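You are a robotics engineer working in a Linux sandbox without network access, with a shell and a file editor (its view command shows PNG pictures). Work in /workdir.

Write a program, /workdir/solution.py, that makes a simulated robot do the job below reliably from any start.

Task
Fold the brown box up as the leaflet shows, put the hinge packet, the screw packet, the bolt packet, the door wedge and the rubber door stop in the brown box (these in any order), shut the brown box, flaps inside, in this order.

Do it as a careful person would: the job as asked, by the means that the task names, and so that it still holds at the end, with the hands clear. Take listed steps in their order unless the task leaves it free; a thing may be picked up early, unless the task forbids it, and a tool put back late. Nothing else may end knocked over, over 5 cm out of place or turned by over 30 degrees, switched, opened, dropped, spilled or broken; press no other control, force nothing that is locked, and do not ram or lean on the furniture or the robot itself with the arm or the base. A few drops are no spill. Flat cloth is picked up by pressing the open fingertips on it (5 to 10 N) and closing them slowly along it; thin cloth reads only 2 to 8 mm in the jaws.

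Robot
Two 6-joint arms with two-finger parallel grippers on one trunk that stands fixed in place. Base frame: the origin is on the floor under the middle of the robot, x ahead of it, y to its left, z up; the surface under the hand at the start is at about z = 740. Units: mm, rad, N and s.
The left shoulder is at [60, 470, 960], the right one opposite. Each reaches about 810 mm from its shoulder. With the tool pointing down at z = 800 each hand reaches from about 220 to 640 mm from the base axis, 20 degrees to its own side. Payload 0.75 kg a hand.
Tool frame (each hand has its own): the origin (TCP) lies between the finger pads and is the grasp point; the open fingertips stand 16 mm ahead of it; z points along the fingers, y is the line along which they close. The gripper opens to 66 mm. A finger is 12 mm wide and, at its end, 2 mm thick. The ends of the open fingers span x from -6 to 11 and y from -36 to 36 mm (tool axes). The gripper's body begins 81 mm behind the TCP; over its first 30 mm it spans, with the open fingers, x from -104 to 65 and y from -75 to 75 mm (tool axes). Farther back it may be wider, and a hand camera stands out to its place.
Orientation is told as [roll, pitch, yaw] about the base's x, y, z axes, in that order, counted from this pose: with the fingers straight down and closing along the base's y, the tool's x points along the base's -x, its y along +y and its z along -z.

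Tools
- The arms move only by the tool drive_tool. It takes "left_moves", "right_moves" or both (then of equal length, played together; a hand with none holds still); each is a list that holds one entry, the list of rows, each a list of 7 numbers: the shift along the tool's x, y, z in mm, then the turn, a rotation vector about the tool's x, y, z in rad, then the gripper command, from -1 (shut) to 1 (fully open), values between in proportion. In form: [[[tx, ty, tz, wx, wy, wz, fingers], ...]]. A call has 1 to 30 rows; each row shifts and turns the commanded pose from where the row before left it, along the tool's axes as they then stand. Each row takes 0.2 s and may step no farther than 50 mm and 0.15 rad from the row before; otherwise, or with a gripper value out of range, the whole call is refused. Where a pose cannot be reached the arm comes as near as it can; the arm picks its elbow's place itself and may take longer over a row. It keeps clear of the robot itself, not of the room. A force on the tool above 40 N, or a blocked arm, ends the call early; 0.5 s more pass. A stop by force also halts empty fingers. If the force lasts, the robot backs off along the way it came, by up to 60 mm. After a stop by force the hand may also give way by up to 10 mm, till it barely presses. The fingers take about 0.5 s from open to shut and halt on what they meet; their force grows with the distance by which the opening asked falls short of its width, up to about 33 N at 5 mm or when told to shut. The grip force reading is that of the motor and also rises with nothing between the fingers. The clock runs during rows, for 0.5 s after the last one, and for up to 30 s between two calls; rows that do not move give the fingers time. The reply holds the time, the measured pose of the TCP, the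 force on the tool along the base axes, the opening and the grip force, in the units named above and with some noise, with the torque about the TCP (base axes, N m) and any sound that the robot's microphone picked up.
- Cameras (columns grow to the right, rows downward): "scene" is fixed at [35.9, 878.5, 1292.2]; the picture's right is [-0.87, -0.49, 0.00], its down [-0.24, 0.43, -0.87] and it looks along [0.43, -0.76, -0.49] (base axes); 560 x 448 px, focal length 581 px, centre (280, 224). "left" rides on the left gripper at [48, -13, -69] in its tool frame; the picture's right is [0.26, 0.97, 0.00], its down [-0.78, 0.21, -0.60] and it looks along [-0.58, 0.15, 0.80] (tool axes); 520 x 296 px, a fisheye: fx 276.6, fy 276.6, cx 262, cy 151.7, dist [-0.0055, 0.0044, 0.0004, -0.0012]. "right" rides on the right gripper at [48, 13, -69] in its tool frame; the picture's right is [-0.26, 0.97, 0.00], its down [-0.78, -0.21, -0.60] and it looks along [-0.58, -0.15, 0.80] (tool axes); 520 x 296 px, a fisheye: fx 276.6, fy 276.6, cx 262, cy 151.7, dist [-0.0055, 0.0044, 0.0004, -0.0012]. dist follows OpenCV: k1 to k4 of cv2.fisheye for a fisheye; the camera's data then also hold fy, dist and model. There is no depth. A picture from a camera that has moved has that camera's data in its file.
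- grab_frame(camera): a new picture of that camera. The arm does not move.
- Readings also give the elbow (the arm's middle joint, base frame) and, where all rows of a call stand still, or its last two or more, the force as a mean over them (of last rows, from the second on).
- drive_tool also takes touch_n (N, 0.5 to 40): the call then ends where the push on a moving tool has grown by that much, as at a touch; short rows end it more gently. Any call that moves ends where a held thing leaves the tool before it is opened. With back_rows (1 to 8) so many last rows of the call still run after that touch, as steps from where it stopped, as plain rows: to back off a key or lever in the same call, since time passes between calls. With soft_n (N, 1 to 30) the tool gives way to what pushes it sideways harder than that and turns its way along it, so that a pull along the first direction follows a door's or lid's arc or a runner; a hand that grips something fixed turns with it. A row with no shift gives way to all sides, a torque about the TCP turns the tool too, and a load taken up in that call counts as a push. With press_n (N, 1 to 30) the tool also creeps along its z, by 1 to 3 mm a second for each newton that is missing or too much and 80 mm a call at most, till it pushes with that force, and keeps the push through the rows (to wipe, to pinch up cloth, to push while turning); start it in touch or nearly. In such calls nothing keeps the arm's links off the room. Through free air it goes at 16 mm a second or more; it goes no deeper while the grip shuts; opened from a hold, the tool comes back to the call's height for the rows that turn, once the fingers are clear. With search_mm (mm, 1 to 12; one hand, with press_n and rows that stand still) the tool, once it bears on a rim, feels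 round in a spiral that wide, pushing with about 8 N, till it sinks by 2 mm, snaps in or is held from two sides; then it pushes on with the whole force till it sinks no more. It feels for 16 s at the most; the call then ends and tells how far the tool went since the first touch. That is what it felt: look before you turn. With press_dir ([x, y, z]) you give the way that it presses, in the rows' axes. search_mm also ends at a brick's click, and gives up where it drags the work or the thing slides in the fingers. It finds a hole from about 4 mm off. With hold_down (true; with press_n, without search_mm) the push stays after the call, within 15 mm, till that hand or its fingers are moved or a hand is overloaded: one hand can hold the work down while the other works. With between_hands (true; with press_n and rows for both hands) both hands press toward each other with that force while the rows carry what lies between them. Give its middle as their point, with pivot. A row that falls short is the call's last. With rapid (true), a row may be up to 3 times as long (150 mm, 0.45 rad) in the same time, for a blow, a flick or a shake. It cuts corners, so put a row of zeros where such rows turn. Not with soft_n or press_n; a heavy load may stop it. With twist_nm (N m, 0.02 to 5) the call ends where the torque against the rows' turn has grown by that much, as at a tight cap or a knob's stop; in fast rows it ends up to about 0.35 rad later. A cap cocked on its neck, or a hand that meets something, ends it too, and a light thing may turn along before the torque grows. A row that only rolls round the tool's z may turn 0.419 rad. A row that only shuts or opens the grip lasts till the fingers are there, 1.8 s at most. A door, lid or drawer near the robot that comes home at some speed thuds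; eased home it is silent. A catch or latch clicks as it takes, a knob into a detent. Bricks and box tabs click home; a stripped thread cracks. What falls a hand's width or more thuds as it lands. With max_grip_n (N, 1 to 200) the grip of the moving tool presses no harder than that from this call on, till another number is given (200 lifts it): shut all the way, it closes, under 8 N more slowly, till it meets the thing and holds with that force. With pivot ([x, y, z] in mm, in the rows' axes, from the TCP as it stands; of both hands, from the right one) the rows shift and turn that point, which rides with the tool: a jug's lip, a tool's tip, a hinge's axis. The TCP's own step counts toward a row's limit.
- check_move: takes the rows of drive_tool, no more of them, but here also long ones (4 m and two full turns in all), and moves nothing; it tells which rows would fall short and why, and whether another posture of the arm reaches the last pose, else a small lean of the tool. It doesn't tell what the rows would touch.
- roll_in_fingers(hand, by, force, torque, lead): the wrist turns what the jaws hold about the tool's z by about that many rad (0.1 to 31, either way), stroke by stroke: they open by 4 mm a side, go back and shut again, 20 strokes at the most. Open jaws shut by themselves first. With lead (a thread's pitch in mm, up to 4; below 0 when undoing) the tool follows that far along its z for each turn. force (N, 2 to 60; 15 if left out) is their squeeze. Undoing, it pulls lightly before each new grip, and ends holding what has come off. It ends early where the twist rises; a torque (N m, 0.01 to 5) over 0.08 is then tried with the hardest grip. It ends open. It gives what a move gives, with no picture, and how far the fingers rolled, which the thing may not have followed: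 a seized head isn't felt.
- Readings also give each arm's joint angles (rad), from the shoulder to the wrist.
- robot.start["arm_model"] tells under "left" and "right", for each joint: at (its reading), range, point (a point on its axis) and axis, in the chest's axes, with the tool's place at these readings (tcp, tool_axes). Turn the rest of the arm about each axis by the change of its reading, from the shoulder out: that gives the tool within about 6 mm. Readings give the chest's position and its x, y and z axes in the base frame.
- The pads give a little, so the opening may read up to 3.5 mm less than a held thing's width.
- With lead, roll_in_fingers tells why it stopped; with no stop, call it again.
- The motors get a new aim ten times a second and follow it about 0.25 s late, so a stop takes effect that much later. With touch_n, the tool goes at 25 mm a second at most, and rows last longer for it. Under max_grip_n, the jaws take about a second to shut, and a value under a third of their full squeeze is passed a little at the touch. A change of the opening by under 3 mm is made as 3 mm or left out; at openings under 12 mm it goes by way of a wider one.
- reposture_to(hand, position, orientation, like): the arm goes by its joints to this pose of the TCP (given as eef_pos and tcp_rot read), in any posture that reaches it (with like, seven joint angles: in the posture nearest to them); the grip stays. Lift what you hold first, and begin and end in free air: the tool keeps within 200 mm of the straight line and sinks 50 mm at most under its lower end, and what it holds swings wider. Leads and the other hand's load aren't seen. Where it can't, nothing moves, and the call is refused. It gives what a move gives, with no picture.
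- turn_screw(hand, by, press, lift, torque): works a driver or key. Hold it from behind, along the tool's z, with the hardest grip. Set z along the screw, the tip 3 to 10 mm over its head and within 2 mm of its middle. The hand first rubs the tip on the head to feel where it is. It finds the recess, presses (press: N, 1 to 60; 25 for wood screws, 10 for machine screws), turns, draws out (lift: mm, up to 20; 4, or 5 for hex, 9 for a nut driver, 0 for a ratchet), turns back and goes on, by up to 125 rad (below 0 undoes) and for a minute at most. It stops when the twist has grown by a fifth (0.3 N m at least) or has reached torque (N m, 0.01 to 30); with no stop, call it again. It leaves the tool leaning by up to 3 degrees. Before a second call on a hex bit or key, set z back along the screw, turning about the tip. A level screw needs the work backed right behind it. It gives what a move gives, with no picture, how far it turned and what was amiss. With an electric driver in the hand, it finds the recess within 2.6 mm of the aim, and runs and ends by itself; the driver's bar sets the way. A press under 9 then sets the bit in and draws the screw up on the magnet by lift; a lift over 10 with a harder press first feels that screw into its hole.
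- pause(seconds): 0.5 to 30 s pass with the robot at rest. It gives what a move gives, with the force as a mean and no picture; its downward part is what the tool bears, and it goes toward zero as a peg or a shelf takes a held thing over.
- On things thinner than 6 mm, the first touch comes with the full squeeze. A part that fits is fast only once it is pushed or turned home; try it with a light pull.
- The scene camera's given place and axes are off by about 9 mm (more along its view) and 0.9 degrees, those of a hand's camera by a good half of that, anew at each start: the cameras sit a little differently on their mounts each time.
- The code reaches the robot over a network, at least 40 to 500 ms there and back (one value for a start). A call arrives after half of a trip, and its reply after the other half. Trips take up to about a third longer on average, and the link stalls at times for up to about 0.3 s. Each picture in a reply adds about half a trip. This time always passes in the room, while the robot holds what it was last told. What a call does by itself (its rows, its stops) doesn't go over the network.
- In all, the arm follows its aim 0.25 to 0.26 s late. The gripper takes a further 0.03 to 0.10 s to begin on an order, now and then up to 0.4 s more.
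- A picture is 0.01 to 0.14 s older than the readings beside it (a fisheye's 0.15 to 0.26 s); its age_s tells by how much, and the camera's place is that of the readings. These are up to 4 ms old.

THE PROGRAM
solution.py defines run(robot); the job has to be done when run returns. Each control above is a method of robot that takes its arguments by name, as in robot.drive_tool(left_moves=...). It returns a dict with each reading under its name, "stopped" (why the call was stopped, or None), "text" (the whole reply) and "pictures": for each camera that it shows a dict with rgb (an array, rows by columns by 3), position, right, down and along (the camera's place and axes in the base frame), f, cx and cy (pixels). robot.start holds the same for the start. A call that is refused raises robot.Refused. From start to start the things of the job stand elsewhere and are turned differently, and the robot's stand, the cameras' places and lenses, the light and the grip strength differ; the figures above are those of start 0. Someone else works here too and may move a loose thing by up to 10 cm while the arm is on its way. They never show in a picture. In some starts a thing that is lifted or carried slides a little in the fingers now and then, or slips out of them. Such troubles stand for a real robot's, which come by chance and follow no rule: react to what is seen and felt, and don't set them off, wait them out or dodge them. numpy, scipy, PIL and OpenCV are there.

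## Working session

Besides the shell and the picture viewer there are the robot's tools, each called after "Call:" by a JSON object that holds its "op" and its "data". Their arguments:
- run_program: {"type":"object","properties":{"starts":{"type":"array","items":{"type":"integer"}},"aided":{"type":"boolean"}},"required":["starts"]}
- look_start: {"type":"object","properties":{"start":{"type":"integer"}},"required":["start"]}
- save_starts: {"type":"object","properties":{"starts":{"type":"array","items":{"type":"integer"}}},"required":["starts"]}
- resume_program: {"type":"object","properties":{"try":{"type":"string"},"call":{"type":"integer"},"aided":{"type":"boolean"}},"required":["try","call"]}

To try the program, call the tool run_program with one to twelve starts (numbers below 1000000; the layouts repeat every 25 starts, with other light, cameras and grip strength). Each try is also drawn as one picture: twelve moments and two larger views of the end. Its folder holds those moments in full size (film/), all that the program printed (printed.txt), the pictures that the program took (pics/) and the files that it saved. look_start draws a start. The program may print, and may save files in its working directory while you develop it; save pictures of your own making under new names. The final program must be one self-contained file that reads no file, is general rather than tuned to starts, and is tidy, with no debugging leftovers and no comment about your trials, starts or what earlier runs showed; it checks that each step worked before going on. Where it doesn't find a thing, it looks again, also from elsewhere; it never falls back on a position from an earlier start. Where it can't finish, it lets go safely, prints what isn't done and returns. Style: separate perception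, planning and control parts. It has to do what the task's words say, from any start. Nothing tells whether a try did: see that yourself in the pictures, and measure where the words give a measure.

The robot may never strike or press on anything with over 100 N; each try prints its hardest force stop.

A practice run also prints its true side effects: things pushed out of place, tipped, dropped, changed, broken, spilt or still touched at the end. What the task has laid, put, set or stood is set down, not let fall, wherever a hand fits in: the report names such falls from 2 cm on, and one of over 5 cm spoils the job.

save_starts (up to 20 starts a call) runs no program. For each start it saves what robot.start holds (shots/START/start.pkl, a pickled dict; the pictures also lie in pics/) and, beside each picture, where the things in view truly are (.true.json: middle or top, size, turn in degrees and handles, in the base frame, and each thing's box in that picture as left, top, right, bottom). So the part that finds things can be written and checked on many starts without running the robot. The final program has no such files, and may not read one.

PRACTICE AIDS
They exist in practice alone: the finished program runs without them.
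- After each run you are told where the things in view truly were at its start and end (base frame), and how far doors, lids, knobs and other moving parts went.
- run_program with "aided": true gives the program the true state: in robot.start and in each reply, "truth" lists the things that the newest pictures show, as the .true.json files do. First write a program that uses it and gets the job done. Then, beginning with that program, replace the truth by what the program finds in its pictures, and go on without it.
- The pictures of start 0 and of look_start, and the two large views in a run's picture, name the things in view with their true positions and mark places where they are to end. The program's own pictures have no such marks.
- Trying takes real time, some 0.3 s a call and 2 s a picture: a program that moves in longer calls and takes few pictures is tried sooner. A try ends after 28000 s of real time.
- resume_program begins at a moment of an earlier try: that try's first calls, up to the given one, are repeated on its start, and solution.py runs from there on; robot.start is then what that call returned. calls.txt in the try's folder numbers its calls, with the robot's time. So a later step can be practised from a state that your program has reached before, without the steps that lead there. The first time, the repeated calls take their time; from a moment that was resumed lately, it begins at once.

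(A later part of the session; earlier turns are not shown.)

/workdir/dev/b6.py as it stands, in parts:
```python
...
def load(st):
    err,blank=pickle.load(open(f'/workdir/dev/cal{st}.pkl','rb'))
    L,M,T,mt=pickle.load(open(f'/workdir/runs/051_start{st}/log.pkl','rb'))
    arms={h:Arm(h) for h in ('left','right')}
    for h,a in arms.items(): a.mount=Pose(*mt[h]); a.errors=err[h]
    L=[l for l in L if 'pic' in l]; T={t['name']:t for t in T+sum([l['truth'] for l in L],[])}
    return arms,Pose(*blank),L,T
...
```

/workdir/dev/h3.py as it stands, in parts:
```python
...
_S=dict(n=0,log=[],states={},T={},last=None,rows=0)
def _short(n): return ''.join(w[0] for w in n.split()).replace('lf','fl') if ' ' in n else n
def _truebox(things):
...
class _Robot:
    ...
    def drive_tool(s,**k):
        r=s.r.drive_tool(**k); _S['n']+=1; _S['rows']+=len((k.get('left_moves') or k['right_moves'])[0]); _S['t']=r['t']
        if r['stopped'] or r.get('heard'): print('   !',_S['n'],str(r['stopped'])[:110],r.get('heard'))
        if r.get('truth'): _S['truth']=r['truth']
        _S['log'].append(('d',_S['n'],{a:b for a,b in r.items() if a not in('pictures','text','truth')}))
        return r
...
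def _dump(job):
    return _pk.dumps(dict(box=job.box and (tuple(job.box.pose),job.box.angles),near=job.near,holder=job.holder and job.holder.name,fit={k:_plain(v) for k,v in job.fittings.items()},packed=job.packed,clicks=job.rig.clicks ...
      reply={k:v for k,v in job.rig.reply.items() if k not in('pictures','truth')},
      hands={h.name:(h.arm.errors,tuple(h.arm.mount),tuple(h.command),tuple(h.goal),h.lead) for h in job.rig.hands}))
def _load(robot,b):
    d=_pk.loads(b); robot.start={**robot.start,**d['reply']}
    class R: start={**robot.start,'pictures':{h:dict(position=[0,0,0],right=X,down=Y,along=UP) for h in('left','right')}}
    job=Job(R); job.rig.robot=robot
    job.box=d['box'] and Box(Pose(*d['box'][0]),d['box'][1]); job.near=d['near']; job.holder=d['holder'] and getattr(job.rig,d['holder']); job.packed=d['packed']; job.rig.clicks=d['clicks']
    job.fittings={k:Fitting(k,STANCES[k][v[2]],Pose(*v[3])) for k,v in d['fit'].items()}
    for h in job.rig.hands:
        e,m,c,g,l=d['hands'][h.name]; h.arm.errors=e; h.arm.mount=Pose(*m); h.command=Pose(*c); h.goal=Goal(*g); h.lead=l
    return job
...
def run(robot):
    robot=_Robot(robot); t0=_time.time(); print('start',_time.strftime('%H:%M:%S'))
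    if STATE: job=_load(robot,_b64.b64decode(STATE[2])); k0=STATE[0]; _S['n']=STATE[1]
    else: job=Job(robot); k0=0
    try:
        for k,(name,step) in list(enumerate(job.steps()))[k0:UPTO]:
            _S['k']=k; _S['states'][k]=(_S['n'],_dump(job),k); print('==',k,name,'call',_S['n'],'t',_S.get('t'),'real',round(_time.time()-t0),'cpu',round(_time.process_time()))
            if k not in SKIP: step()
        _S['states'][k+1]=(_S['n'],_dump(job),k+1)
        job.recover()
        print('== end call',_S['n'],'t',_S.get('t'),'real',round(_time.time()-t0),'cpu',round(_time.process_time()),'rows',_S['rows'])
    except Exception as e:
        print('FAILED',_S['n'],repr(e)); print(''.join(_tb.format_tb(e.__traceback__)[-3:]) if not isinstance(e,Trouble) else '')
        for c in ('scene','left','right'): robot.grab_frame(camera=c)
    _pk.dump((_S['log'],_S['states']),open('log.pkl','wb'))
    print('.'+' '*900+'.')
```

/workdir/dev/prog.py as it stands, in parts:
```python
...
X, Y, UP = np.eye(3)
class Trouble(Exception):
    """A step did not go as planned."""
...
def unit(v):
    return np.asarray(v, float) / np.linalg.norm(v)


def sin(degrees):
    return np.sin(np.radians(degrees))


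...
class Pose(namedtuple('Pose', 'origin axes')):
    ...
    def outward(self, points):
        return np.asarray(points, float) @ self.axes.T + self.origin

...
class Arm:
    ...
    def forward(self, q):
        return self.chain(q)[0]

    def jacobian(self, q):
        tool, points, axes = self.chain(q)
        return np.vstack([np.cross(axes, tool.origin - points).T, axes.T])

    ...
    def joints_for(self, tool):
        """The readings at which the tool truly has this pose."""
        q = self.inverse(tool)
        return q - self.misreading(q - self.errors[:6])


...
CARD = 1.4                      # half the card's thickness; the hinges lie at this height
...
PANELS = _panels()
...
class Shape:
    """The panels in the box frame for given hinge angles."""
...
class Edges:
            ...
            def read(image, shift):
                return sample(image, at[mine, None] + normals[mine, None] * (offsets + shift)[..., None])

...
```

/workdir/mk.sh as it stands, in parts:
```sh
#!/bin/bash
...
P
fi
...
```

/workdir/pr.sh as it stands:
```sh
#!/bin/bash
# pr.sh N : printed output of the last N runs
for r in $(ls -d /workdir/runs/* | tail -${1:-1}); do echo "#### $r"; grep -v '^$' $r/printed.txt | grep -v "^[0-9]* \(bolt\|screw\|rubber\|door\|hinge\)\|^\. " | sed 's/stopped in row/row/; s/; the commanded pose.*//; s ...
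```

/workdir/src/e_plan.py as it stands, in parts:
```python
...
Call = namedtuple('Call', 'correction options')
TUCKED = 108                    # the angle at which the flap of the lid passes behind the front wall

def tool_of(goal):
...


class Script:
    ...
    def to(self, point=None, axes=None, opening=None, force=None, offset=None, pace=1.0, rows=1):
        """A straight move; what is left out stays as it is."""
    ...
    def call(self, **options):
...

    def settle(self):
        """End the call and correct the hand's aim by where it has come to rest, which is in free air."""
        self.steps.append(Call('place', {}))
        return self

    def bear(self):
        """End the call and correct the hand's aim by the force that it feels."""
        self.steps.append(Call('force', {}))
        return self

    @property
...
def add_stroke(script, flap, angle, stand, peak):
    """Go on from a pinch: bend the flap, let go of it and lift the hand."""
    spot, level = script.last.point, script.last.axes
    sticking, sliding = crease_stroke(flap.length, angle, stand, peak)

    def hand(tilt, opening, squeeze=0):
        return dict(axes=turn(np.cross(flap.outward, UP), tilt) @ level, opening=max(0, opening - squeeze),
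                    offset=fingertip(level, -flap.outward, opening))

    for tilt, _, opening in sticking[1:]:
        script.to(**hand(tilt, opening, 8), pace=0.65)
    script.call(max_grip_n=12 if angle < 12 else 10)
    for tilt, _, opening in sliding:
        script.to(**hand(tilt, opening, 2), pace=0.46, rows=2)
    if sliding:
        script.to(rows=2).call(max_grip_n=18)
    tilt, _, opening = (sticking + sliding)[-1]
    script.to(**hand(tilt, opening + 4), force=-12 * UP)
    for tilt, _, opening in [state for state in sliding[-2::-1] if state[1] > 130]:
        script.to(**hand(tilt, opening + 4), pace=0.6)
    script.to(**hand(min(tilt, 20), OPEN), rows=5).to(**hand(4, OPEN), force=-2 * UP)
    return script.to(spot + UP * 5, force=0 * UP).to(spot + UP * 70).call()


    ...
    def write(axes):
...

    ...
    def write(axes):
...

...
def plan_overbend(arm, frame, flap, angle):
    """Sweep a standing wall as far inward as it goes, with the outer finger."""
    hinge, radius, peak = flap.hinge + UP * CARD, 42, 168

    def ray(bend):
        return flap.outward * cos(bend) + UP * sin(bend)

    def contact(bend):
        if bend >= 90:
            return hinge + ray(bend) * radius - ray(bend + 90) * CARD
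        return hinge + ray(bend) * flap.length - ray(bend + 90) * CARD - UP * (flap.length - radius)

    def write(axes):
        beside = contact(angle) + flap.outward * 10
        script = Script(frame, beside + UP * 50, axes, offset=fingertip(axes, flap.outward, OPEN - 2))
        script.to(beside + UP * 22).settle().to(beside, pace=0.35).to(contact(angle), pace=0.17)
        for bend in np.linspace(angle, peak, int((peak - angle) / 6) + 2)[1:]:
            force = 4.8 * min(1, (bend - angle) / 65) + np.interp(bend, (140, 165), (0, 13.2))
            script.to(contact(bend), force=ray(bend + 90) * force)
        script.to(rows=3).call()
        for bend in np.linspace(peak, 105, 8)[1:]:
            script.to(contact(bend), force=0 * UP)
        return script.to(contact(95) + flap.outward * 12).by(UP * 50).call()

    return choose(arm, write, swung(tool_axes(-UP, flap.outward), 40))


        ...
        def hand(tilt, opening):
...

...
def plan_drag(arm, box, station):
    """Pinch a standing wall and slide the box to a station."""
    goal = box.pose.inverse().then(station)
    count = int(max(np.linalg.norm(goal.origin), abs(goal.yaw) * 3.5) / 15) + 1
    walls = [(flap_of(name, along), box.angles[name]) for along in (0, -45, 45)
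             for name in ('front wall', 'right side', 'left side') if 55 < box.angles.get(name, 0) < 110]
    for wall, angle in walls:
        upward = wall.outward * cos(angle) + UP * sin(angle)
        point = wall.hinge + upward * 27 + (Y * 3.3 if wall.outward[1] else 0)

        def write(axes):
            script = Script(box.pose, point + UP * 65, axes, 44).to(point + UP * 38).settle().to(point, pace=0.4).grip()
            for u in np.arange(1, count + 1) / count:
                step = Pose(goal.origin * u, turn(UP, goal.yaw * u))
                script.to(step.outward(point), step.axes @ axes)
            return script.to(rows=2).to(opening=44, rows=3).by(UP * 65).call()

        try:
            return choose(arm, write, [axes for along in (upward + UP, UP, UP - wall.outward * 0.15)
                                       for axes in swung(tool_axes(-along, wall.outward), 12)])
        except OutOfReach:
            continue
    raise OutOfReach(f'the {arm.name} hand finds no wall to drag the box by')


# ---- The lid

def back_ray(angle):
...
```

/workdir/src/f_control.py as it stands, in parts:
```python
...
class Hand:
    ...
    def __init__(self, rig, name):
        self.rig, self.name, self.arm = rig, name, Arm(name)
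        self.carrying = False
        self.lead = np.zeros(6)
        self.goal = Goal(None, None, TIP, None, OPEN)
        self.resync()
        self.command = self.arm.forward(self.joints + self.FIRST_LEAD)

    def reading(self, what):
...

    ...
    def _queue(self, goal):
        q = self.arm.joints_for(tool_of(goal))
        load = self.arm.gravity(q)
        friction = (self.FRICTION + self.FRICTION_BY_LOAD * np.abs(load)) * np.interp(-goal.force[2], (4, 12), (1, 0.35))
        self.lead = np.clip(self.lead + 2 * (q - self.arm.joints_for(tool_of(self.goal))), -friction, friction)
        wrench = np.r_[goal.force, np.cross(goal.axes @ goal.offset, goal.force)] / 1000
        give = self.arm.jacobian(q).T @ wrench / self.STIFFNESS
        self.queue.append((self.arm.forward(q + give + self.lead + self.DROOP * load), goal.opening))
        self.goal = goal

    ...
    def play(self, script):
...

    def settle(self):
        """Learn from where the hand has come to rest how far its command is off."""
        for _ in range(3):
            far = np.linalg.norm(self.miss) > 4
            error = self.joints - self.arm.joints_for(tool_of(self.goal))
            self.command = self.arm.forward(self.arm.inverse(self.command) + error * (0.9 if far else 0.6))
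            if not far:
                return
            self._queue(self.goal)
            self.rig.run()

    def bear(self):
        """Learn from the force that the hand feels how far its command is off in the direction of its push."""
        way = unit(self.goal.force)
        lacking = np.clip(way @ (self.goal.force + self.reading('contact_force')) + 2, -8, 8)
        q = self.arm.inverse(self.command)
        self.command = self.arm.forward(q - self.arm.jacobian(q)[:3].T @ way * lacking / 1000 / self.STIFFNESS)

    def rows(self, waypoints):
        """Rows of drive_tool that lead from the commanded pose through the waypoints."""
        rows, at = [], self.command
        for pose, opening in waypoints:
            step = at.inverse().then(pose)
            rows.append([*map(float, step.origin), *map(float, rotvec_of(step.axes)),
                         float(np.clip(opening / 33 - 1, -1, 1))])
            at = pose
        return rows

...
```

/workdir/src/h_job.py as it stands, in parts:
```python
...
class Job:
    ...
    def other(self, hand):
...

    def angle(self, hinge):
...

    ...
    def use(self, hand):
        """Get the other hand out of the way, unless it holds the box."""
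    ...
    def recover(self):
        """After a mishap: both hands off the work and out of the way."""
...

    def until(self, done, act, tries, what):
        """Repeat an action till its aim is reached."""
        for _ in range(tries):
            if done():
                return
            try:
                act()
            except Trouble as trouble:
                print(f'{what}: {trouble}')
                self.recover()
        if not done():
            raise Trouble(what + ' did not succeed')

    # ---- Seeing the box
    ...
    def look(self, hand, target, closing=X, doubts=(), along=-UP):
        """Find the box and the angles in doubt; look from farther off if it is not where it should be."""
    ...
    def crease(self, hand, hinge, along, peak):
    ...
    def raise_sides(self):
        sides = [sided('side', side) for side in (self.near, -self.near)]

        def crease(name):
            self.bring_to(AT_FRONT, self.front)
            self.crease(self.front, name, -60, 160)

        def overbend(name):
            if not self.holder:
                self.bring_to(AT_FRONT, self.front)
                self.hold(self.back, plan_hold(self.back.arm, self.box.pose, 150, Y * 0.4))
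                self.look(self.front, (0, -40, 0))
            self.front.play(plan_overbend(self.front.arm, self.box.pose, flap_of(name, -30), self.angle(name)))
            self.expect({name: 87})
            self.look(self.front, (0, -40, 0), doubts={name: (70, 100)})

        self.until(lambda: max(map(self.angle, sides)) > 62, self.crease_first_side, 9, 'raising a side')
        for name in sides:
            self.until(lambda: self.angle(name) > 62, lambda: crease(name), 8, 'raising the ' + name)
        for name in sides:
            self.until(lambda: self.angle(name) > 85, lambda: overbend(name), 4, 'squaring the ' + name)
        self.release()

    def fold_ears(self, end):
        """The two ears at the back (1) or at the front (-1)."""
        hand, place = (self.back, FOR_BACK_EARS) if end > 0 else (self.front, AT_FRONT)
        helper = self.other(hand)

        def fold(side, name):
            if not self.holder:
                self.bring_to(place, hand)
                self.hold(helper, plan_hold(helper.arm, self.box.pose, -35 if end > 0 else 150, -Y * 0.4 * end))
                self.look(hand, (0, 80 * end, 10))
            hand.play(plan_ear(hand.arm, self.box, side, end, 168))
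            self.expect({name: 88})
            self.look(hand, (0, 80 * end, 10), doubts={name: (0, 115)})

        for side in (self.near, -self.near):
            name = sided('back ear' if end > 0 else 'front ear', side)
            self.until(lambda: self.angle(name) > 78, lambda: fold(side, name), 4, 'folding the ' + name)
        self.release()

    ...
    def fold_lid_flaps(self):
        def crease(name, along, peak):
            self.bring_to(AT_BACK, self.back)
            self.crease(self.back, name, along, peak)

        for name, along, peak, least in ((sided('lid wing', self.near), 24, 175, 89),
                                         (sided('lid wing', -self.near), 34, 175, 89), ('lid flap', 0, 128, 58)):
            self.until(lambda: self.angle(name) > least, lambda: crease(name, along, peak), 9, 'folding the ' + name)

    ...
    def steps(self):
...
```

```bash
cd /workdir; python3 - <<'E'
import re
def sub(path,a,b,n=1):
    s=open(path).read(); assert s.count(a)>=1,(path,a); open(path,'w').write(s.replace(a,b,n))
c='src/f_control.py'
sub(c,"""        self.lead = np.zeros(6)
        self.goal""","""        self.heading = np.zeros(6)      # which way each joint has last been driven, from -1 to 1
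        self.bias = np.zeros(6)         # by how much each joint needs more command than the model says
        self.push_gain = 1.0            # the same for the force, as a factor
        self.goal""")
sub(c,"""        friction = (self.FRICTION + self.FRICTION_BY_LOAD * np.abs(load)) * np.interp(-goal.force[2], (4, 12), (1, 0.35))
        self.lead = np.clip(self.lead + 2 * (q - self.arm.joints_for(tool_of(self.goal))), -friction, friction)
        wrench = np.r_[goal.force, np.cross(goal.axes @ goal.offset, goal.force)] / 1000
        give = self.arm.jacobian(q).T @ wrench / self.STIFFNESS
        self.queue.append((self.arm.forward(q + give + self.lead + self.DROOP * load), goal.opening))
""","""        friction = self.FRICTION + self.FRICTION_BY_LOAD * np.abs(load)
        self.heading = np.clip(self.heading + 4 * (q - self.arm.joints_for(tool_of(self.goal))) / friction, -1, 1)
        lead = self.heading * friction * np.interp(-goal.force[2], (4, 12), (0.9, TUNE['lead']))
        if not goal.force.any():
            self.push_gain = 1.0
        force = goal.force * (1, 1, self.push_gain)
        wrench = np.r_[force, np.cross(goal.axes @ goal.offset, force)] / 1000
        give = self.arm.jacobian(q).T @ wrench / self.STIFFNESS
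        self.queue.append((self.arm.forward(q + give + lead + self.DROOP * load + self.bias), goal.opening))
""")
s=open(c).read()
a=s.index("    def settle(self):"); b=s.index("    def rows(self")
s=s[:a]+'''    def settle(self):
        """Correct the aim by where the hand has come to rest."""
        for attempt in range(4):
            q = self.joints
            lacking = self.arm.joints_for(tool_of(self.goal)) - q
            self.bias += lacking * np.where(lacking * self.heading > 0, 0.8, 0.4) * (np.abs(self.heading) > 0.7)
            if np.linalg.norm(self.miss) < 3 + attempt / 2 or attempt == 3:
                return
            matters = np.abs(lacking) * np.linalg.norm(self.arm.jacobian(q)[:3], axis=0) > 1.2
            self.heading[matters] = np.where(lacking * self.heading > 0, 1, 0.8)[matters] * np.sign(lacking[matters])
            self._queue(self.goal)
            self.rig.run()

    def bear(self):
        """Correct the downward push by the force that the hand feels."""
        wanted = -self.goal.force[2]
        self.push_gain += np.clip(wanted - self.reading('contact_force')[2], -8, 8) / wanted
        self.push_gain = np.clip(self.push_gain, 0.4, 1.8)

'''+s[b:]
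open(c,'w').write(s)
p='src/e_plan.py'
sub(p,'''        self.steps.append(Call('place', {}))
        return self
''','''        self.steps.append(Call('place', {}))
        return self

    def ease_to(self, point):
        """A move that ends slowly, after which the aim is corrected."""
        way = self.last.point - point
        return self.to(point + unit(way) * min(12, np.linalg.norm(way) / 2)).to(point, rows=3).settle()
''')
s=open(p).read()
s=re.sub(r"\.to\(([^()]*(?:\([^()]*\)[^()]*)*)\)\.settle\(\)",lambda m:m.group(0) if not m.group(1) or 'rows=3' in m.group(1) else '.ease_to(%s)'%m.group(1),s)
open(p,'w').write(s)
sub(p,"""        script.ease_to(spot + UP * 14).to(spot, force=-2 * UP, pace=0.15).to(force=-18 * UP).to().bear()
""","""        script.ease_to(spot + UP * (flap.length * sin(min(angle, 40)) + 9))
        script.to(spot + UP * 6, pace=0.3).to(spot, force=-2 * UP, pace=0.15).to(force=-TUNE['F'] * UP).to().bear()
""")
sub(p,"""    for tilt, _, opening in sticking[1:]:
        script.to(**hand(tilt, opening, 8), pace=0.65)
    script.call(max_grip_n=12 if angle < 12 else 10)
""","""    for k, (tilt, _, opening) in enumerate(sticking[1:], 1):
        script.to(**hand(tilt, opening, 8), pace=0.65)
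        if k in (3, 6, len(sticking) - 1):
            script.bear(max_grip_n=TUNE['S2'] if k > 3 else 12 if angle < 12 else 10)
""")
sub(p,"""    def bear(self):
        \"\"\"End the call and correct the hand's aim by the force that it feels.\"\"\"
        self.steps.append(Call('force', {}))""","""    def bear(self, **options):
        \"\"\"End the call and correct the hand's downward push by the force that it feels.\"\"\"
        self.steps.append(Call('force', options))""")
sub(p,"hinge, radius, peak = flap.hinge + UP * CARD, 42, 168","hinge, radius, peak = flap.hinge + UP * CARD, 42, 146")
sub(p,"""            force = 4.8 * min(1, (bend - angle) / 65) + np.interp(bend, (140, 165), (0, 13.2))
            script.to(contact(bend), force=ray(bend + 90) * force)
        script.to(rows=3).call()
        for bend in np.linspace(peak, 105, 8)[1:]:
            script.to(contact(bend), force=0 * UP)
""","""            script.to(contact(bend), force=ray(bend + 90) * 5.5 * min(1, (bend - angle) / 50))
        script.to(force=-flap.outward * 6 - UP * 14).bear().to(force=-flap.outward * 9 - UP * 22).to().bear()
        script.to(force=-flap.outward * 10 - UP * 26).to(rows=2).call().to(force=ray(peak + 90) * 4, rows=3)
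        for bend in np.linspace(peak, 105, 6)[1:]:
            script.to(contact(bend), force=0 * UP)
""")
sub(p,"TUCKED = 108","TUNE = dict(lead=0.35, F=22, S2=8)\nTUCKED = 108")
j='src/h_job.py'
sub(j,"""            except OutOfReach:
                dragger, script = self.other(hand), plan_drag(self.other(hand).arm, self.box, station)
            self.use(dragger).play(script)
""","""            except OutOfReach:
                try:
                    dragger, script = self.other(hand), plan_drag(self.other(hand).arm, self.box, station)
                except OutOfReach:
                    return
            self.use(dragger).play(script)
""")
sub(j,'''    def until(self, done, act, tries, what):
        """Repeat an action till its aim is reached."""
        for _ in range(tries):
            if done():
                return
            try:
                act()
            except Trouble as trouble:
                print(f'{what}: {trouble}')
                self.recover()
        if not done():
            raise Trouble(what + ' did not succeed')
''','''    def until(self, done, act, tries, what, recheck=None):
        """Repeat an action till its aim is reached; after a mishap `recheck` finds out how things stand."""
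        for _ in range(tries):
            if done():
                return
            try:
                act()
            except Trouble as trouble:
                print(f'{what}: {trouble}')
                self.recover()
                if recheck:
                    recheck()
        if not done():
            raise Trouble(what + ' did not succeed')

    def fold(self, hand, hinge, least, act, tries, span=(0, 110)):
        """Work on a crease till it stays at an angle; `least` gives that angle for each try, the last for all further."""
        aims = list(np.atleast_1d(least))

        def attempt():
            if len(aims) > 1:
                aims.pop(0)
            act()

        def recheck():
            middle = Shape(self.box.angles).places[hinge].outward(PANELS[hinge].outline).mean(0)
            self.look(hand, middle * (0.6, 0.8, 0), PANELS[hinge].outward, {hinge: span})

        self.until(lambda: self.angle(hinge) > aims[0], attempt, tries, 'folding the ' + hinge, recheck)
''')
sub(j,"""            self.until(lambda: self.angle(name) > 62, lambda: crease(name), 8, 'raising the ' + name)""",
"""            self.fold(self.front, name, 60, lambda: crease(name), 10)""")
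sub(j,"""            self.until(lambda: self.angle(name) > 85, lambda: overbend(name), 4, 'squaring the ' + name)""",
"""            self.fold(self.front, name, (85, 85, 82, 79), lambda: overbend(name), 5)""")
sub(j,"self.until(lambda: max(map(self.angle, sides)) > 62, self.crease_first_side, 9, 'raising a side')","self.until(lambda: max(map(self.angle, sides)) > 60, self.crease_first_side, 10, 'raising a side')")
sub(j,"""            self.until(lambda: self.angle(name) > 78, lambda: fold(side, name), 4, 'folding the ' + name)""",
"""            self.fold(hand, name, 78, lambda: fold(side, name), 4)""")
sub(j,"""            self.until(lambda: self.angle(name) > least, lambda: crease(name, along, peak), 9, 'folding the ' + name)""",
"""            self.fold(self.back, name, least, lambda: crease(name, along, peak), 10)""")
h='dev/h3.py'
sub(h,"def _short(n)","""_OUT=open('out.txt','w',buffering=1); import builtins as _bi
def print(*a): _bi.print(*a,file=_OUT)
def _short(n)""")
sub(h,"_S['log'].append(('d',_S['n'],{a:b for a,b in r.items() if a not in('pictures','text','truth')}))",
"_S['log'].append(('d',_S['n'],{**{a:b for a,b in r.items() if a not in('pictures','text','truth')},'opt':{a:b for a,b in k.items() if 'moves' not in a},'st':{h.name:(tuple(h.goal),h.heading.copy(),h.bias.copy(),h.push_gain,h.arm.errors.copy()) for h in _S['job'].rig.hands if h.name+'_moves' in k}}))")
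sub(h,"tuple(h.goal),h.lead)","tuple(h.goal),(h.heading,h.bias,h.push_gain))")
sub(h,"h.lead=l","h.heading,h.bias,h.push_gain=l")
sub(h,"    try:\n        for k,(name","    _S['job']=job; vary(job,robot)\n    try:\n        for k,(name")
sub(h,"    print('.'+' '*900+'.')","    _OUT.close()\ndef vary(job,robot): pass")
sub('pr.sh','printed.txt','out.txt')
E
grep -n "ease_to\|settle" src/e_plan.py | cut -c1-150
./mk.sh h3 "CHEAT=True
def vary(job,robot):
    k=int(robot.start['left_eef_pos'][0]*10+robot.start['left_eef_pos'][1]*10)%3; TUNE['lead']=(0.35,0.65,0.9)[k]; print(TUNE)"; cd dev; cat dbg.py | head -30; python3 - <<'E'
import pickle
for s in range(25):
    d=pickle.load(open(f'/workdir/shots/{s}/start.pkl','rb')); print(s,int(d['left_eef_pos'][0]*10+d['left_eef_pos'][1]*10)%3,end='; ')
E
```

```text
56:    def settle(self):
61:    def ease_to(self, point):
64:        return self.to(point + unit(way) * min(12, np.linalg.norm(way) / 2)).to(point, rows=3).settle()
239:        script.ease_to(spot + UP * (flap.length * sin(min(angle, 40)) + 9))
255:        script = Script(frame, spot + UP * 90, axes, opening, TIP + X * 4).ease_to(spot + UP * 18)
276:        script.ease_to(beside + UP * 22).to(beside, pace=0.35).to(contact(angle), pace=0.17)
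300:        script = Script(box.pose, point + UP * 60, entry, 40).ease_to(point + UP * 32).to(point, pace=0.4).grip()
327:        script = Script(frame, start + UP * 90, **hand(38, 0)).ease_to(start + UP * 20)
352:        script = Script(frame, top + UP * 45, axes).ease_to(top + UP * 14).to(top, pace=0.15)
369:            script = Script(box.pose, point + UP * 65, axes, 44).ease_to(point + UP * 38).to(point, pace=0.4).grip()
405:        script = Script(box.pose, point + UP * 65, axes, 30).ease_to(point + UP * 35)
421:        script = Script(box.pose, point + UP * 80, entry, 36).ease_to(point + UP * 42 - X * side * 5)
458:        script = Script(box.pose, behind * (1, 1, 0) + UP * (z + 110), axes, 0).ease_to(behind)
477:        script = Script(box.pose, point + (0, -45, 25), axes, offset=TIP + X * 5).ease_to(point - Y * 14)
544:            pick = Script(fitting.pose, grasp.point + UP * 70, axes, opening).ease_to(grasp.point + UP * 32)
549:                place = Script(target, above, axes, 0).to().settle().to(grasp.point + UP * 8, pace=0.3)
564:        script = Script(BASE, top + UP * 60, axes, 0).ease_to(top + UP * 14).to(top, pace=0.15)
from prog import *
import prog,pickle,glob,sys,time
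sys.path.insert(0,'/workdir'); from mont import mont
np.set_printoptions(precision=2,suppress=True,linewidth=200)
def draw(view,box,txt='',sc=1.):
    im=view.lens['rgb'][:,:,::-1].copy(); im=cv2.resize(im,None,fx=sc,fy=sc,interpolation=cv2.INTER_CUBIC)
    if box is not None:
        e=Edges(view,box)
        if len(e.chosen):
            at,n=e.in_picture(box); s=e.support(box)
            for p,k,v in zip(at,e.kind,s): cv2.circle(im,tuple(np.round(((p+.5)*sc-.5)*16).astype(int)),16,[(0,255,0),(255,255,0),(255,0,0)][k] if v>.5 else (0,0,255),-1,cv2.LINE_AA,4)
    cv2.putText(im,txt,(5,int(285*sc)),0,.5,(0,255,255),1,cv2.LINE_AA); return im
def show(ims,cols=3): cv2.imwrite('/workdir/v/a.png',mont(ims,cols))
def truebox(things):
    A=[];B=[];ang={}
    for t in things:
        n=t['name'].replace('brown box ','')
        if t['name']=='brown box': A.append((0,0));B.append(t['centre'][:2]); yaw=t['yaw']
        if n in PANELS and 'now' in t: ang[n]=t['now']
    for t in things:
        n=t['name'].replace('brown box ','')
        if n in ang and 'ear' not in n:
            p=PANELS[n]; ch=[];k=p.parent
            while k!='base': ch.append(k); k=PANELS[k].parent
            if all(k in ang for k in ch): A.append(Shape(ang).places[p.parent].outward(p.hinge)[:2]); B.append(t['pivot'][:2])
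    if not A: return None,ang
    A=np.array(A,float);B=np.array(B,float);a=A-A.mean(0);b=B-B.mean(0)
    th=np.degrees(np.arctan2(np.sum(a[:,0]*b[:,1]-a[:,1]*b[:,0]),np.sum(a*b))) if len(A)>2 else (yaw if 'yaw' in dir() else None)
    if th is None: return None,ang
    return Pose.on_table(*(B.mean(0)-turn(UP,th)[:2,:2]@A.mean(0)),th),ang
0 2; 1 0; 2 0; 3 1; 4 0; 5 1; 6 1; 7 1; 8 2; 9 1; 10 2; 11 1; 12 2; 13 0; 14 0; 15 1; 16 1; 17 1; 18 1; 19 1; 20 1; 21 0; 22 0; 23 2; 24 2; 
```

Call:
{"op": "run_program", "data": {"starts": [4,13,6,9,12,24], "aided": true}}

```text
start 4: the program ran to its end; ended at 851 s after 318 calls; force stops 0; side effects: none; picture: runs/056_start4/film.png
truly, at the start (base frame, mm): brown box middle [459.0, 131.0, 741.0], turned -177.0 degrees; hinge packet middle [354.0, 348.0, 749.0], turned 21.0 degrees; brown box inside top [460.0, 129.0, 743.0], turned -177.0 degrees; screw packet middle [558.0, 423.0, 750.0], turned 46.0 degrees; bolt packet middle [632.0, 296.0, 749.0], turned 2.0 degrees; door wedge middle [474.0, -320.0, 750.0], turned 117.0 degrees; rubber door stop middle [345.0, -352.0, 750.0], turned 109.0 degrees; brown box inner wall middle [452.0, 290.0, 741.0], turned to -0.0 degrees (shut 90.0, open 0.0); brown box wall top middle [453.0, 264.0, 741.0], turned to -0.0 degrees (shut 90.0, open 0.0); brown box right lid wing middle [350.0, -85.0, 741.0], turned to 0.0 degrees (shut 90.0, open 0.0); brown box front wall middle [454.0, 236.0, 741.0], turned to -0.0 degrees (shut 90.0, open 0.0); brown box right back ear middle [334.0, 19.0, 741.0], turned to 0.0 degrees (shut 90.0, open 0.0); brown box right front ear middle [324.0, 231.0, 741.0], turned to -0.0 degrees (shut 90.0, open 0.0); brown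 box lid middle [470.0, -75.0, 741.0], turned to 0.0 degrees (shut 90.0, open 0.0); brown box back wall middle [465.0, 25.0, 741.0], turned to -0.0 degrees (shut 90.0, open 0.0); brown box right side middle [329.0, 124.0, 741.0], turned to 0.0 degrees (shut 90.0, open 0.0)
truly, at the end (base frame, mm): brown box middle [399.0, 61.0, 741.0], turned 179.0 degrees; hinge packet middle [355.0, 405.0, 749.0], turned 91.0 degrees; brown box inside top [399.0, 59.0, 743.0], turned 179.0 degrees; screw packet middle [558.0, 423.0, 750.0], turned 46.0 degrees; bolt packet middle [454.0, 425.0, 749.0], turned 91.0 degrees; door wedge middle [478.0, -416.0, 750.0], turned 178.0 degrees; rubber door stop middle [343.0, -416.0, 750.0], turned 110.0 degrees; brown box inner wall middle [401.0, 148.0, 791.0], turned to 62.7 degrees (shut 90.0, open 0.0); brown box wall top middle [402.0, 172.0, 782.0], turned to 52.3 degrees (shut 90.0, open 0.0); brown box front wall middle [401.0, 158.0, 760.0], turned to 51.3 degrees (shut 90.0, open 0.0); brown box right front ear middle [322.0, 143.0, 767.0], turned to 86.1 degrees (shut 90.0, open 0.0); brown box left front ear middle [479.0, 139.0, 767.0], turned to 85.9 degrees (shut 90.0, open 0.0); brown box right side middle [291.0, 64.0, 766.0], turned to 87.3 degrees (shut 90.0, open 0.0); brown box left side middle [506.0, 58.0, 766.0], turned to 87.3 degrees (shut 90.0, open 0.0); brown box right back ear middle [316.0, -16.0, 767.0], turned to 86.9 degrees (shut 90.0, open 0.0); brown box left back ear middle [477.0, -22.0, 767.0], turned to 83.9 degrees (shut 90.0, open 0.0)
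truly, parts that move: brown box inner wall turns from 90 (shut) to 0 (open) degrees: -0 at the start, -1.4 to 109.8 on the way, 62.7 at the end; brown box wall top turns from 90 (shut) to 0 (open) degrees: -0 at the start, -0.1 to 97.1 on the way, 52.3 at the end; brown box right lid wing turns from 90 (shut) to 0 (open) degrees: 0 at the start, 0 to 0.2 on the way, 0.2 at the end; brown box front wall turns from 90 (shut) to 0 (open) degrees: -0 at the start, -0.2 to 90 on the way, 51.3 at the end; brown box right back ear turns from 90 (shut) to 0 (open) degrees: 0 at the start, -29.1 to 162.5 on the way, 86.9 at the end; brown box right front ear turns from 90 (shut) to 0 (open) degrees: -0 at the start, -28.9 to 159.9 on the way, 86.1 at the end; brown box lid turns from 90 (shut) to 0 (open) degrees: 0 at the start, -0.1 to 1.1 on the way, -0.1 at the end; brown box back wall turns from 90 (shut) to 0 (open) degrees: -0 at the start, -1.4 to 0.1 on the way, -0 at the end

start 13: the program ran to its end; ended at 303 s after 133 calls; force stops 0; side effects: none; picture: runs/056_start13/film.png
truly, at the start (base frame, mm): brown box middle [402.0, 59.0, 741.0], turned -169.0 degrees; hinge packet middle [383.0, 365.0, 749.0], turned 11.0 degrees; brown box inside top [402.0, 57.0, 743.0], turned -169.0 degrees; screw packet middle [486.0, 335.0, 750.0], turned 81.0 degrees; bolt packet middle [290.0, 331.0, 749.0], turned 65.0 degrees; door wedge middle [427.0, -327.0, 750.0], turned 44.0 degrees; rubber door stop middle [310.0, -445.0, 750.0], turned 70.0 degrees; brown box inner wall middle [372.0, 216.0, 741.0], turned to -0.0 degrees (shut 90.0, open 0.0); brown box wall top middle [377.0, 189.0, 741.0], turned to -0.0 degrees (shut 90.0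, open 0.0); brown box front wall middle [382.0, 163.0, 741.0], turned to -0.0 degrees (shut 90.0, open 0.0); brown box left front ear middle [510.0, 188.0, 741.0], turned to -0.0 degrees (shut 90.0, open 0.0); brown box right front ear middle [253.0, 140.0, 741.0], turned to -0.0 degrees (shut 90.0, open 0.0); brown box right back ear middle [293.0, -69.0, 741.0], turned to 0.0 degrees (shut 90.0, open 0.0); brown box left side middle [530.0, 83.0, 741.0], turned to 0.0 degrees (shut 90.0, open 0.0); brown box right side middle [273.0, 34.0, 741.0], turned to 0.0 degrees (shut 90.0, open 0.0); brown box right lid wing middle [322.0, -170.0, 741.0], turned to 0.0 degrees (shut 90.0, open 0.0)
truly, at the end (base frame, mm): brown box middle [402.0, 58.0, 742.0], turned -169.0 degrees; hinge packet middle [383.0, 365.0, 749.0], turned 11.0 degrees; brown box inside top [403.0, 57.0, 743.0], turned -169.0 degrees; screw packet middle [486.0, 335.0, 750.0], turned 81.0 degrees; bolt packet middle [290.0, 331.0, 749.0], turned 65.0 degrees; door wedge middle [427.0, -426.0, 750.0], turned -2.0 degrees; rubber door stop middle [310.0, -445.0, 750.0], turned 70.0 degrees; brown box inner wall middle [373.0, 216.0, 742.0], turned to -0.0 degrees (shut 90.0, open 0.0); brown box lid flap middle [458.0, -239.0, 741.0], turned to -0.0 degrees (shut 90.0, open 0.0); brown box wall top middle [378.0, 189.0, 742.0], turned to -0.0 degrees (shut 90.0, open 0.0); brown box right lid wing middle [322.0, -170.0, 742.0], turned to 0.0 degrees (shut 90.0, open 0.0); brown box front wall middle [383.0, 162.0, 742.0], turned to 0.0 degrees (shut 90.0, open 0.0); brown box left front ear middle [511.0, 188.0, 742.0], turned to 0.0 degrees (shut 90.0, open 0.0); brown box right front ear middle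 [254.0, 140.0, 742.0], turned to 0.0 degrees (shut 90.0, open 0.0); brown box lid middle [440.0, -144.0, 741.0], turned to 0.0 degrees (shut 90.0, open 0.0); brown box right back ear middle [293.0, -69.0, 742.0], turned to -0.0 degrees (shut 90.0, open 0.0)
truly, parts that move: brown box inner wall turns from 90 (shut) to 0 (open) degrees: -0 at the start, -0 to -0 on the way, -0 at the end; brown box wall top turns from 90 (shut) to 0 (open) degrees: -0 at the start, -0 to -0 on the way, -0 at the end; brown box front wall turns from 90 (shut) to 0 (open) degrees: -0 at the start, -0 to -0 on the way, 0 at the end; brown box left front ear turns from 90 (shut) to 0 (open) degrees: -0 at the start, -0 to -0 on the way, 0 at the end; brown box right front ear turns from 90 (shut) to 0 (open) degrees: -0 at the start, -0 to -0 on the way, 0 at the end; brown box right back ear turns from 90 (shut) to 0 (open) degrees: 0 at the start, 0 to 0 on the way, -0 at the end; brown box left side turns from 90 (shut) to 0 (open) degrees: 0 at the start, 0 to 0 on the way, -0 at the end; brown box right side turns from 90 (shut) to 0 (open) degrees: 0 at the start, 0 to 0 on the way, 0 at the end

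start 6: the program ran to its end; ended at 733 s after 305 calls; force stops 0; side effects: none; picture: runs/056_start6/film.png
truly, at the start (base frame, mm): brown box middle [388.0, 30.0, 741.0], turned -171.0 degrees; hinge packet middle [333.0, 364.0, 749.0], turned -179.0 degrees; brown box inside top [388.0, 28.0, 743.0], turned -171.0 degrees; screw packet middle [515.0, 355.0, 750.0], turned -168.0 degrees; bolt packet middle [590.0, 448.0, 749.0], turned -107.0 degrees; door wedge middle [495.0, -326.0, 750.0], turned -97.0 degrees; rubber door stop middle [568.0, -359.0, 750.0], turned 53.0 degrees; brown box right back ear middle [276.0, -95.0, 741.0], turned to 0.0 degrees (shut 90.0, open 0.0); brown box right lid wing middle [303.0, -196.0, 741.0], turned to 0.0 degrees (shut 90.0, open 0.0); brown box back wall middle [405.0, -75.0, 741.0], turned to -0.0 degrees (shut 90.0, open 0.0); brown box lid middle [422.0, -174.0, 741.0], turned to 0.0 degrees (shut 90.0, open 0.0); brown box inner wall middle [362.0, 188.0, 741.0], turned to -0.0 degrees (shut 90.0, open 0.0); brown box wall top middle [366.0, 161.0, 741.0], turned to -0.0 degrees (shut 90.0, open 0.0); brown box right side middle [259.0, 8.0, 741.0], turned to 0.0 degrees (shut 90.0, open 0.0); brown box front wall middle [371.0, 134.0, 741.0], turned to -0.0 degrees (shut 90.0, open 0.0); brown box lid flap middle [437.0, -269.0, 741.0], turned to 0.0 degrees (shut 90.0, open 0.0)
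truly, at the end (base frame, mm): brown box middle [394.0, 68.0, 741.0], turned 180.0 degrees; hinge packet middle [333.0, 364.0, 749.0], turned -179.0 degrees; brown box inside top [394.0, 66.0, 743.0], turned 180.0 degrees; screw packet middle [515.0, 355.0, 750.0], turned -168.0 degrees; bolt packet middle [590.0, 448.0, 749.0], turned -107.0 degrees; door wedge middle [461.0, -414.0, 750.0], turned -180.0 degrees; rubber door stop middle [568.0, -359.0, 750.0], turned 53.0 degrees; brown box inner wall middle [394.0, 155.0, 791.0], turned to 62.4 degrees (shut 90.0, open 0.0); brown box wall top middle [394.0, 178.0, 782.0], turned to 51.8 degrees (shut 90.0, open 0.0); brown box front wall middle [394.0, 164.0, 760.0], turned to 51.3 degrees (shut 90.0, open 0.0); brown box right front ear middle [315.0, 148.0, 767.0], turned to 86.0 degrees (shut 90.0, open 0.0); brown box left front ear middle [473.0, 148.0, 767.0], turned to 85.5 degrees (shut 90.0, open 0.0); brown box right side middle [285.0, 68.0, 766.0], turned to 86.3 degrees (shut 90.0, open 0.0); brown box left side middle [502.0, 67.0, 766.0], turned to 86.5 degrees (shut 90.0, open 0.0); brown box right back ear middle [312.0, -12.0, 767.0], turned to 85.8 degrees (shut 90.0, open 0.0); brown box left back ear middle [474.0, -14.0, 767.0], turned to 83.7 degrees (shut 90.0, open 0.0)
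truly, parts that move: brown box right back ear turns from 90 (shut) to 0 (open) degrees: 0 at the start, -28.6 to 161.6 on the way, 85.8 at the end; brown box right lid wing turns from 90 (shut) to 0 (open) degrees: 0 at the start, 0 to 0.2 on the way, 0.2 at the end; brown box back wall turns from 90 (shut) to 0 (open) degrees: -0 at the start, -1.8 to 0.2 on the way, -0 at the end; brown box lid turns from 90 (shut) to 0 (open) degrees: 0 at the start, -0.1 to 1.4 on the way, -0.1 at the end; brown box inner wall turns from 90 (shut) to 0 (open) degrees: -0 at the start, -1.3 to 109.8 on the way, 62.4 at the end; brown box wall top turns from 90 (shut) to 0 (open) degrees: -0 at the start, -0 to 98 on the way, 51.8 at the end; brown box right side turns from 90 (shut) to 0 (open) degrees: 0 at the start, 0 to 149.5 on the way, 86.3 at the end; brown box front wall turns from 90 (shut) to 0 (open) degrees: -0 at the start, -0.2 to 90.6 on the way, 51.3 at the end

start 9: the program ran to its end; ended at 657 s after 260 calls; force stops 0; side effects: none; picture: runs/056_start9/film.png
truly, at the start (base frame, mm): brown box middle [426.0, 80.0, 741.0], turned -172.0 degrees; hinge packet middle [318.0, 479.0, 749.0], turned 157.0 degrees; brown box inside top [427.0, 79.0, 743.0], turned -172.0 degrees; screw packet middle [510.0, 386.0, 750.0], turned -40.0 degrees; bolt packet middle [412.0, 380.0, 749.0], turned -124.0 degrees; door wedge middle [380.0, -433.0, 750.0], turned 75.0 degrees; rubber door stop middle [478.0, -282.0, 750.0], turned -101.0 degrees; brown box wall top middle [408.0, 212.0, 741.0], turned to -0.0 degrees (shut 90.0, open 0.0); brown box inner wall middle [404.0, 239.0, 741.0], turned to -0.0 degrees (shut 90.0, open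 0.0); brown box right back ear middle [312.0, -42.0, 741.0], turned to 0.0 degrees (shut 90.0, open 0.0); brown box front wall middle [412.0, 185.0, 741.0], turned to -0.0 degrees (shut 90.0, open 0.0); brown box right front ear middle [282.0, 168.0, 741.0], turned to -0.0 degrees (shut 90.0, open 0.0); brown box back wall middle [441.0, -24.0, 741.0], turned to -0.0 degrees (shut 90.0, open 0.0); brown box right side middle [297.0, 62.0, 741.0], turned to 0.0 degrees (shut 90.0, open 0.0); brown box right lid wing middle [336.0, -144.0, 741.0], turned to 0.0 degrees (shut 90.0, open 0.0); brown box lid middle [455.0, -124.0, 741.0], turned to 0.0 degrees (shut 90.0, open 0.0)
truly, at the end (base frame, mm): brown box middle [392.0, 58.0, 741.0], turned 180.0 degrees; hinge packet middle [318.0, 479.0, 749.0], turned 157.0 degrees; brown box inside top [392.0, 57.0, 743.0], turned 180.0 degrees; screw packet middle [510.0, 386.0, 750.0], turned -40.0 degrees; bolt packet middle [412.0, 380.0, 749.0], turned -124.0 degrees; door wedge middle [380.0, -433.0, 750.0], turned 75.0 degrees; rubber door stop middle [529.0, -403.0, 750.0], turned -159.0 degrees; brown box inner wall middle [392.0, 145.0, 791.0], turned to 62.3 degrees (shut 90.0, open 0.0); brown box wall top middle [392.0, 169.0, 782.0], turned to 52.0 degrees (shut 90.0, open 0.0); brown box right front ear middle [313.0, 139.0, 768.0], turned to 86.1 degrees (shut 90.0, open 0.0); brown box front wall middle [392.0, 155.0, 760.0], turned to 51.3 degrees (shut 90.0, open 0.0); brown box left front ear middle [471.0, 138.0, 767.0], turned to 85.1 degrees (shut 90.0, open 0.0); brown box right side middle [283.0, 59.0, 766.0], turned to 85.8 degrees (shut 90.0, open 0.0); brown box left side middle [499.0,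 57.0, 766.0], turned to 86.8 degrees (shut 90.0, open 0.0); brown box right back ear middle [309.0, -21.0, 767.0], turned to 85.3 degrees (shut 90.0, open 0.0); brown box left back ear middle [472.0, -24.0, 767.0], turned to 83.3 degrees (shut 90.0, open 0.0)
truly, parts that move: brown box wall top turns from 90 (shut) to 0 (open) degrees: -0 at the start, -0 to 97.1 on the way, 52 at the end; brown box inner wall turns from 90 (shut) to 0 (open) degrees: -0 at the start, -1.4 to 109.7 on the way, 62.3 at the end; brown box right back ear turns from 90 (shut) to 0 (open) degrees: 0 at the start, -27.7 to 161 on the way, 85.3 at the end; brown box front wall turns from 90 (shut) to 0 (open) degrees: -0 at the start, -0.1 to 90 on the way, 51.3 at the end; brown box right front ear turns from 90 (shut) to 0 (open) degrees: -0 at the start, -27.5 to 162.2 on the way, 86.1 at the end; brown box back wall turns from 90 (shut) to 0 (open) degrees: -0 at the start, -3.2 to 0.2 on the way, -0 at the end; brown box right side turns from 90 (shut) to 0 (open) degrees: 0 at the start, 0 to 148.9 on the way, 85.8 at the end; brown box right lid wing turns from 90 (shut) to 0 (open) degrees: 0 at the start, 0 to 0.3 on the way, 0.3 at the end

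start 12: the program ran to its end; ended at 1433 s after 621 calls; force stops 0; side effects: none; picture: runs/056_start12/film.png
truly, at the start (base frame, mm): brown box middle [431.0, 67.0, 741.0], turned -178.0 degrees; hinge packet middle [657.0, 339.0, 749.0], turned -101.0 degrees; brown box inside top [431.0, 65.0, 743.0], turned -178.0 degrees; screw packet middle [329.0, 320.0, 750.0], turned 136.0 degrees; bolt packet middle [414.0, 432.0, 749.0], turned 146.0 degrees; door wedge middle [525.0, -393.0, 750.0], turned -71.0 degrees; rubber door stop middle [370.0, -334.0, 750.0], turned -156.0 degrees; brown box right back ear middle [305.0, -43.0, 741.0], turned to 0.0 degrees (shut 90.0, open 0.0); brown box right lid wing middle [319.0, -147.0, 741.0], turned to 0.0 degrees (shut 90.0, open 0.0); brown box back wall middle [436.0, -38.0, 741.0], turned to -0.0 degrees (shut 90.0, open 0.0); brown box wall top middle [426.0, 200.0, 741.0], turned to -0.0 degrees (shut 90.0, open 0.0); brown box front wall middle [427.0, 173.0, 741.0], turned to -0.0 degrees (shut 90.0, open 0.0); brown box inner wall middle [425.0, 227.0, 741.0], turned to -0.0 degrees (shut 90.0, open 0.0); brown box lid middle [439.0, -139.0, 741.0], turned to 0.0 degrees (shut 90.0, open 0.0); brown box right front ear middle [297.0, 169.0, 741.0], turned to -0.0 degrees (shut 90.0, open 0.0); brown box right side middle [301.0, 62.0, 741.0], turned to 0.0 degrees (shut 90.0, open 0.0)
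truly, at the end (base frame, mm): brown box middle [387.0, -89.0, 741.0], turned 157.0 degrees; hinge packet middle [340.0, -51.0, 752.0], turned -113.0 degrees; brown box inside top [386.0, -91.0, 743.0], turned 157.0 degrees; screw packet middle [442.0, -94.0, 753.0], turned 67.0 degrees; bolt packet middle [393.0, -73.0, 752.0], turned 68.0 degrees; door wedge middle [394.0, -152.0, 753.0], turned -23.0 degrees; rubber door stop middle [347.0, -31.0, 772.0], turned -170.0 degrees; brown box lid flap middle [282.0, -340.0, 837.0], turned to 56.1 degrees (shut 90.0, open 0.0); brown box left lid wing middle [404.0, -305.0, 807.0], turned to 97.4 degrees (shut 90.0, open 0.0); brown box lid middle [311.0, -271.0, 789.0], turned to -2.0 degrees (shut 90.0, open 0.0); brown box right lid wing middle [218.0, -227.0, 807.0], turned to 88.3 degrees (shut 90.0, open 0.0); brown box left back ear middle [429.0, -194.0, 766.0], turned to 84.5 degrees (shut 90.0, open 0.0); brown box back wall middle [347.0, -185.0, 751.0], turned to 23.7 degrees (shut 90.0, open 0.0); brown box right back ear middle [282.0, -132.0, 766.0], turned to 85.1 degrees (shut 90.0, open 0.0); brown box left side middle [485.0, -130.0, 766.0], turned to 89.5 degrees (shut 90.0, open 0.0); brown box right side middle [288.0, -48.0, 766.0], turned to 89.2 degrees (shut 90.0, open 0.0)
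truly, parts that move: brown box right back ear turns from 90 (shut) to 0 (open) degrees: 0 at the start, -28.8 to 160.1 on the way, 85.1 at the end; brown box right lid wing turns from 90 (shut) to 0 (open) degrees: 0 at the start, 0 to 158.2 on the way, 88.3 at the end; brown box back wall turns from 90 (shut) to 0 (open) degrees: -0 at the start, -2.8 to 37.9 on the way, 23.7 at the end; brown box wall top turns from 90 (shut) to 0 (open) degrees: -0 at the start, -0 to 97.4 on the way, 90.9 at the end; brown box front wall turns from 90 (shut) to 0 (open) degrees: -0 at the start, -0.2 to 89.9 on the way, 89.4 at the end; brown box inner wall turns from 90 (shut) to 0 (open) degrees: -0 at the start, -1.2 to 109 on the way, 88.2 at the end; brown box lid turns from 90 (shut) to 0 (open) degrees: 0 at the start, -3.2 to 10.3 on the way, -2 at the end; brown box right front ear turns from 90 (shut) to 0 (open) degrees: -0 at the start, -28.6 to 162.4 on the way, 89.6 at the end

start 24: the program ran to its end; ended at 726 s after 278 calls; force stops 0; side effects: none; picture: runs/056_start24/film.png
truly, at the start (base frame, mm): brown box middle [458.0, 38.0, 741.0], turned 165.0 degrees; hinge packet middle [429.0, 379.0, 749.0], turned 146.0 degrees; brown box inside top [458.0, 37.0, 743.0], turned 165.0 degrees; screw packet middle [535.0, 305.0, 750.0], turned -151.0 degrees; bolt packet middle [244.0, 422.0, 749.0], turned 70.0 degrees; door wedge middle [395.0, -388.0, 750.0], turned -118.0 degrees; rubber door stop middle [582.0, -386.0, 750.0], turned -121.0 degrees; brown box right back ear middle [305.0, -29.0, 741.0], turned to 0.0 degrees (shut 90.0, open 0.0); brown box right lid wing middle [288.0, -133.0, 741.0], turned to 0.0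 degrees (shut 90.0, open 0.0); brown box right front ear middle [360.0, 176.0, 741.0], turned to -0.0 degrees (shut 90.0, open 0.0); brown box right side middle [332.0, 72.0, 741.0], turned to 0.0 degrees (shut 90.0, open 0.0); brown box lid middle [405.0, -161.0, 741.0], turned to 0.0 degrees (shut 90.0, open 0.0); brown box back wall middle [431.0, -64.0, 741.0], turned to -0.0 degrees (shut 90.0, open 0.0); brown box front wall middle [485.0, 141.0, 741.0], turned to -0.0 degrees (shut 90.0, open 0.0); brown box wall top middle [492.0, 167.0, 741.0], turned to -0.0 degrees (shut 90.0, open 0.0); brown box lid flap middle [380.0, -254.0, 741.0], turned to 0.0 degrees (shut 90.0, open 0.0)
truly, at the end (base frame, mm): brown box middle [402.0, 61.0, 741.0], turned 179.0 degrees; hinge packet middle [429.0, 379.0, 749.0], turned 146.0 degrees; brown box inside top [402.0, 59.0, 743.0], turned 179.0 degrees; screw packet middle [535.0, 305.0, 750.0], turned -151.0 degrees; door wedge middle [399.0, -419.0, 750.0], turned -180.0 degrees; rubber door stop middle [582.0, -386.0, 750.0], turned -121.0 degrees; brown box inner wall middle [404.0, 151.0, 796.0], turned to 50.5 degrees (shut 90.0, open 0.0); brown box wall top middle [405.0, 172.0, 782.0], turned to 50.6 degrees (shut 90.0, open 0.0); brown box right front ear middle [325.0, 143.0, 767.0], turned to 85.2 degrees (shut 90.0, open 0.0); brown box front wall middle [404.0, 158.0, 760.0], turned to 50.0 degrees (shut 90.0, open 0.0); brown box left front ear middle [483.0, 140.0, 767.0], turned to 84.4 degrees (shut 90.0, open 0.0); brown box right side middle [294.0, 63.0, 766.0], turned to 86.5 degrees (shut 90.0, open 0.0); brown box left side middle [510.0, 58.0, 766.0], turned to 86.6 degrees (shut 90.0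, open 0.0); brown box right back ear middle [319.0, -18.0, 767.0], turned to 84.4 degrees (shut 90.0, open 0.0); brown box lid flap middle [394.0, -241.0, 755.0], turned to 1.0 degrees (shut 90.0, open 0.0); brown box left back ear middle [481.0, -23.0, 767.0], turned to 83.0 degrees (shut 90.0, open 0.0)
truly, parts that move: brown box right back ear turns from 90 (shut) to 0 (open) degrees: 0 at the start, -29 to 160 on the way, 84.4 at the end; brown box right lid wing turns from 90 (shut) to 0 (open) degrees: 0 at the start, 0 to 0.2 on the way, 0.2 at the end; brown box right front ear turns from 90 (shut) to 0 (open) degrees: -0 at the start, -28.8 to 159.3 on the way, 85.2 at the end; brown box right side turns from 90 (shut) to 0 (open) degrees: 0 at the start, 0 to 149.6 on the way, 86.5 at the end; brown box lid turns from 90 (shut) to 0 (open) degrees: 0 at the start, -0.1 to 1.1 on the way, -0.1 at the end; brown box back wall turns from 90 (shut) to 0 (open) degrees: -0 at the start, -1.3 to 21.1 on the way, 14.4 at the end; brown box front wall turns from 90 (shut) to 0 (open) degrees: -0 at the start, -0.2 to 90.7 on the way, 50 at the end; brown box wall top turns from 90 (shut) to 0 (open) degrees: -0 at the start, -0 to 97.7 on the way, 50.6 at the end
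```

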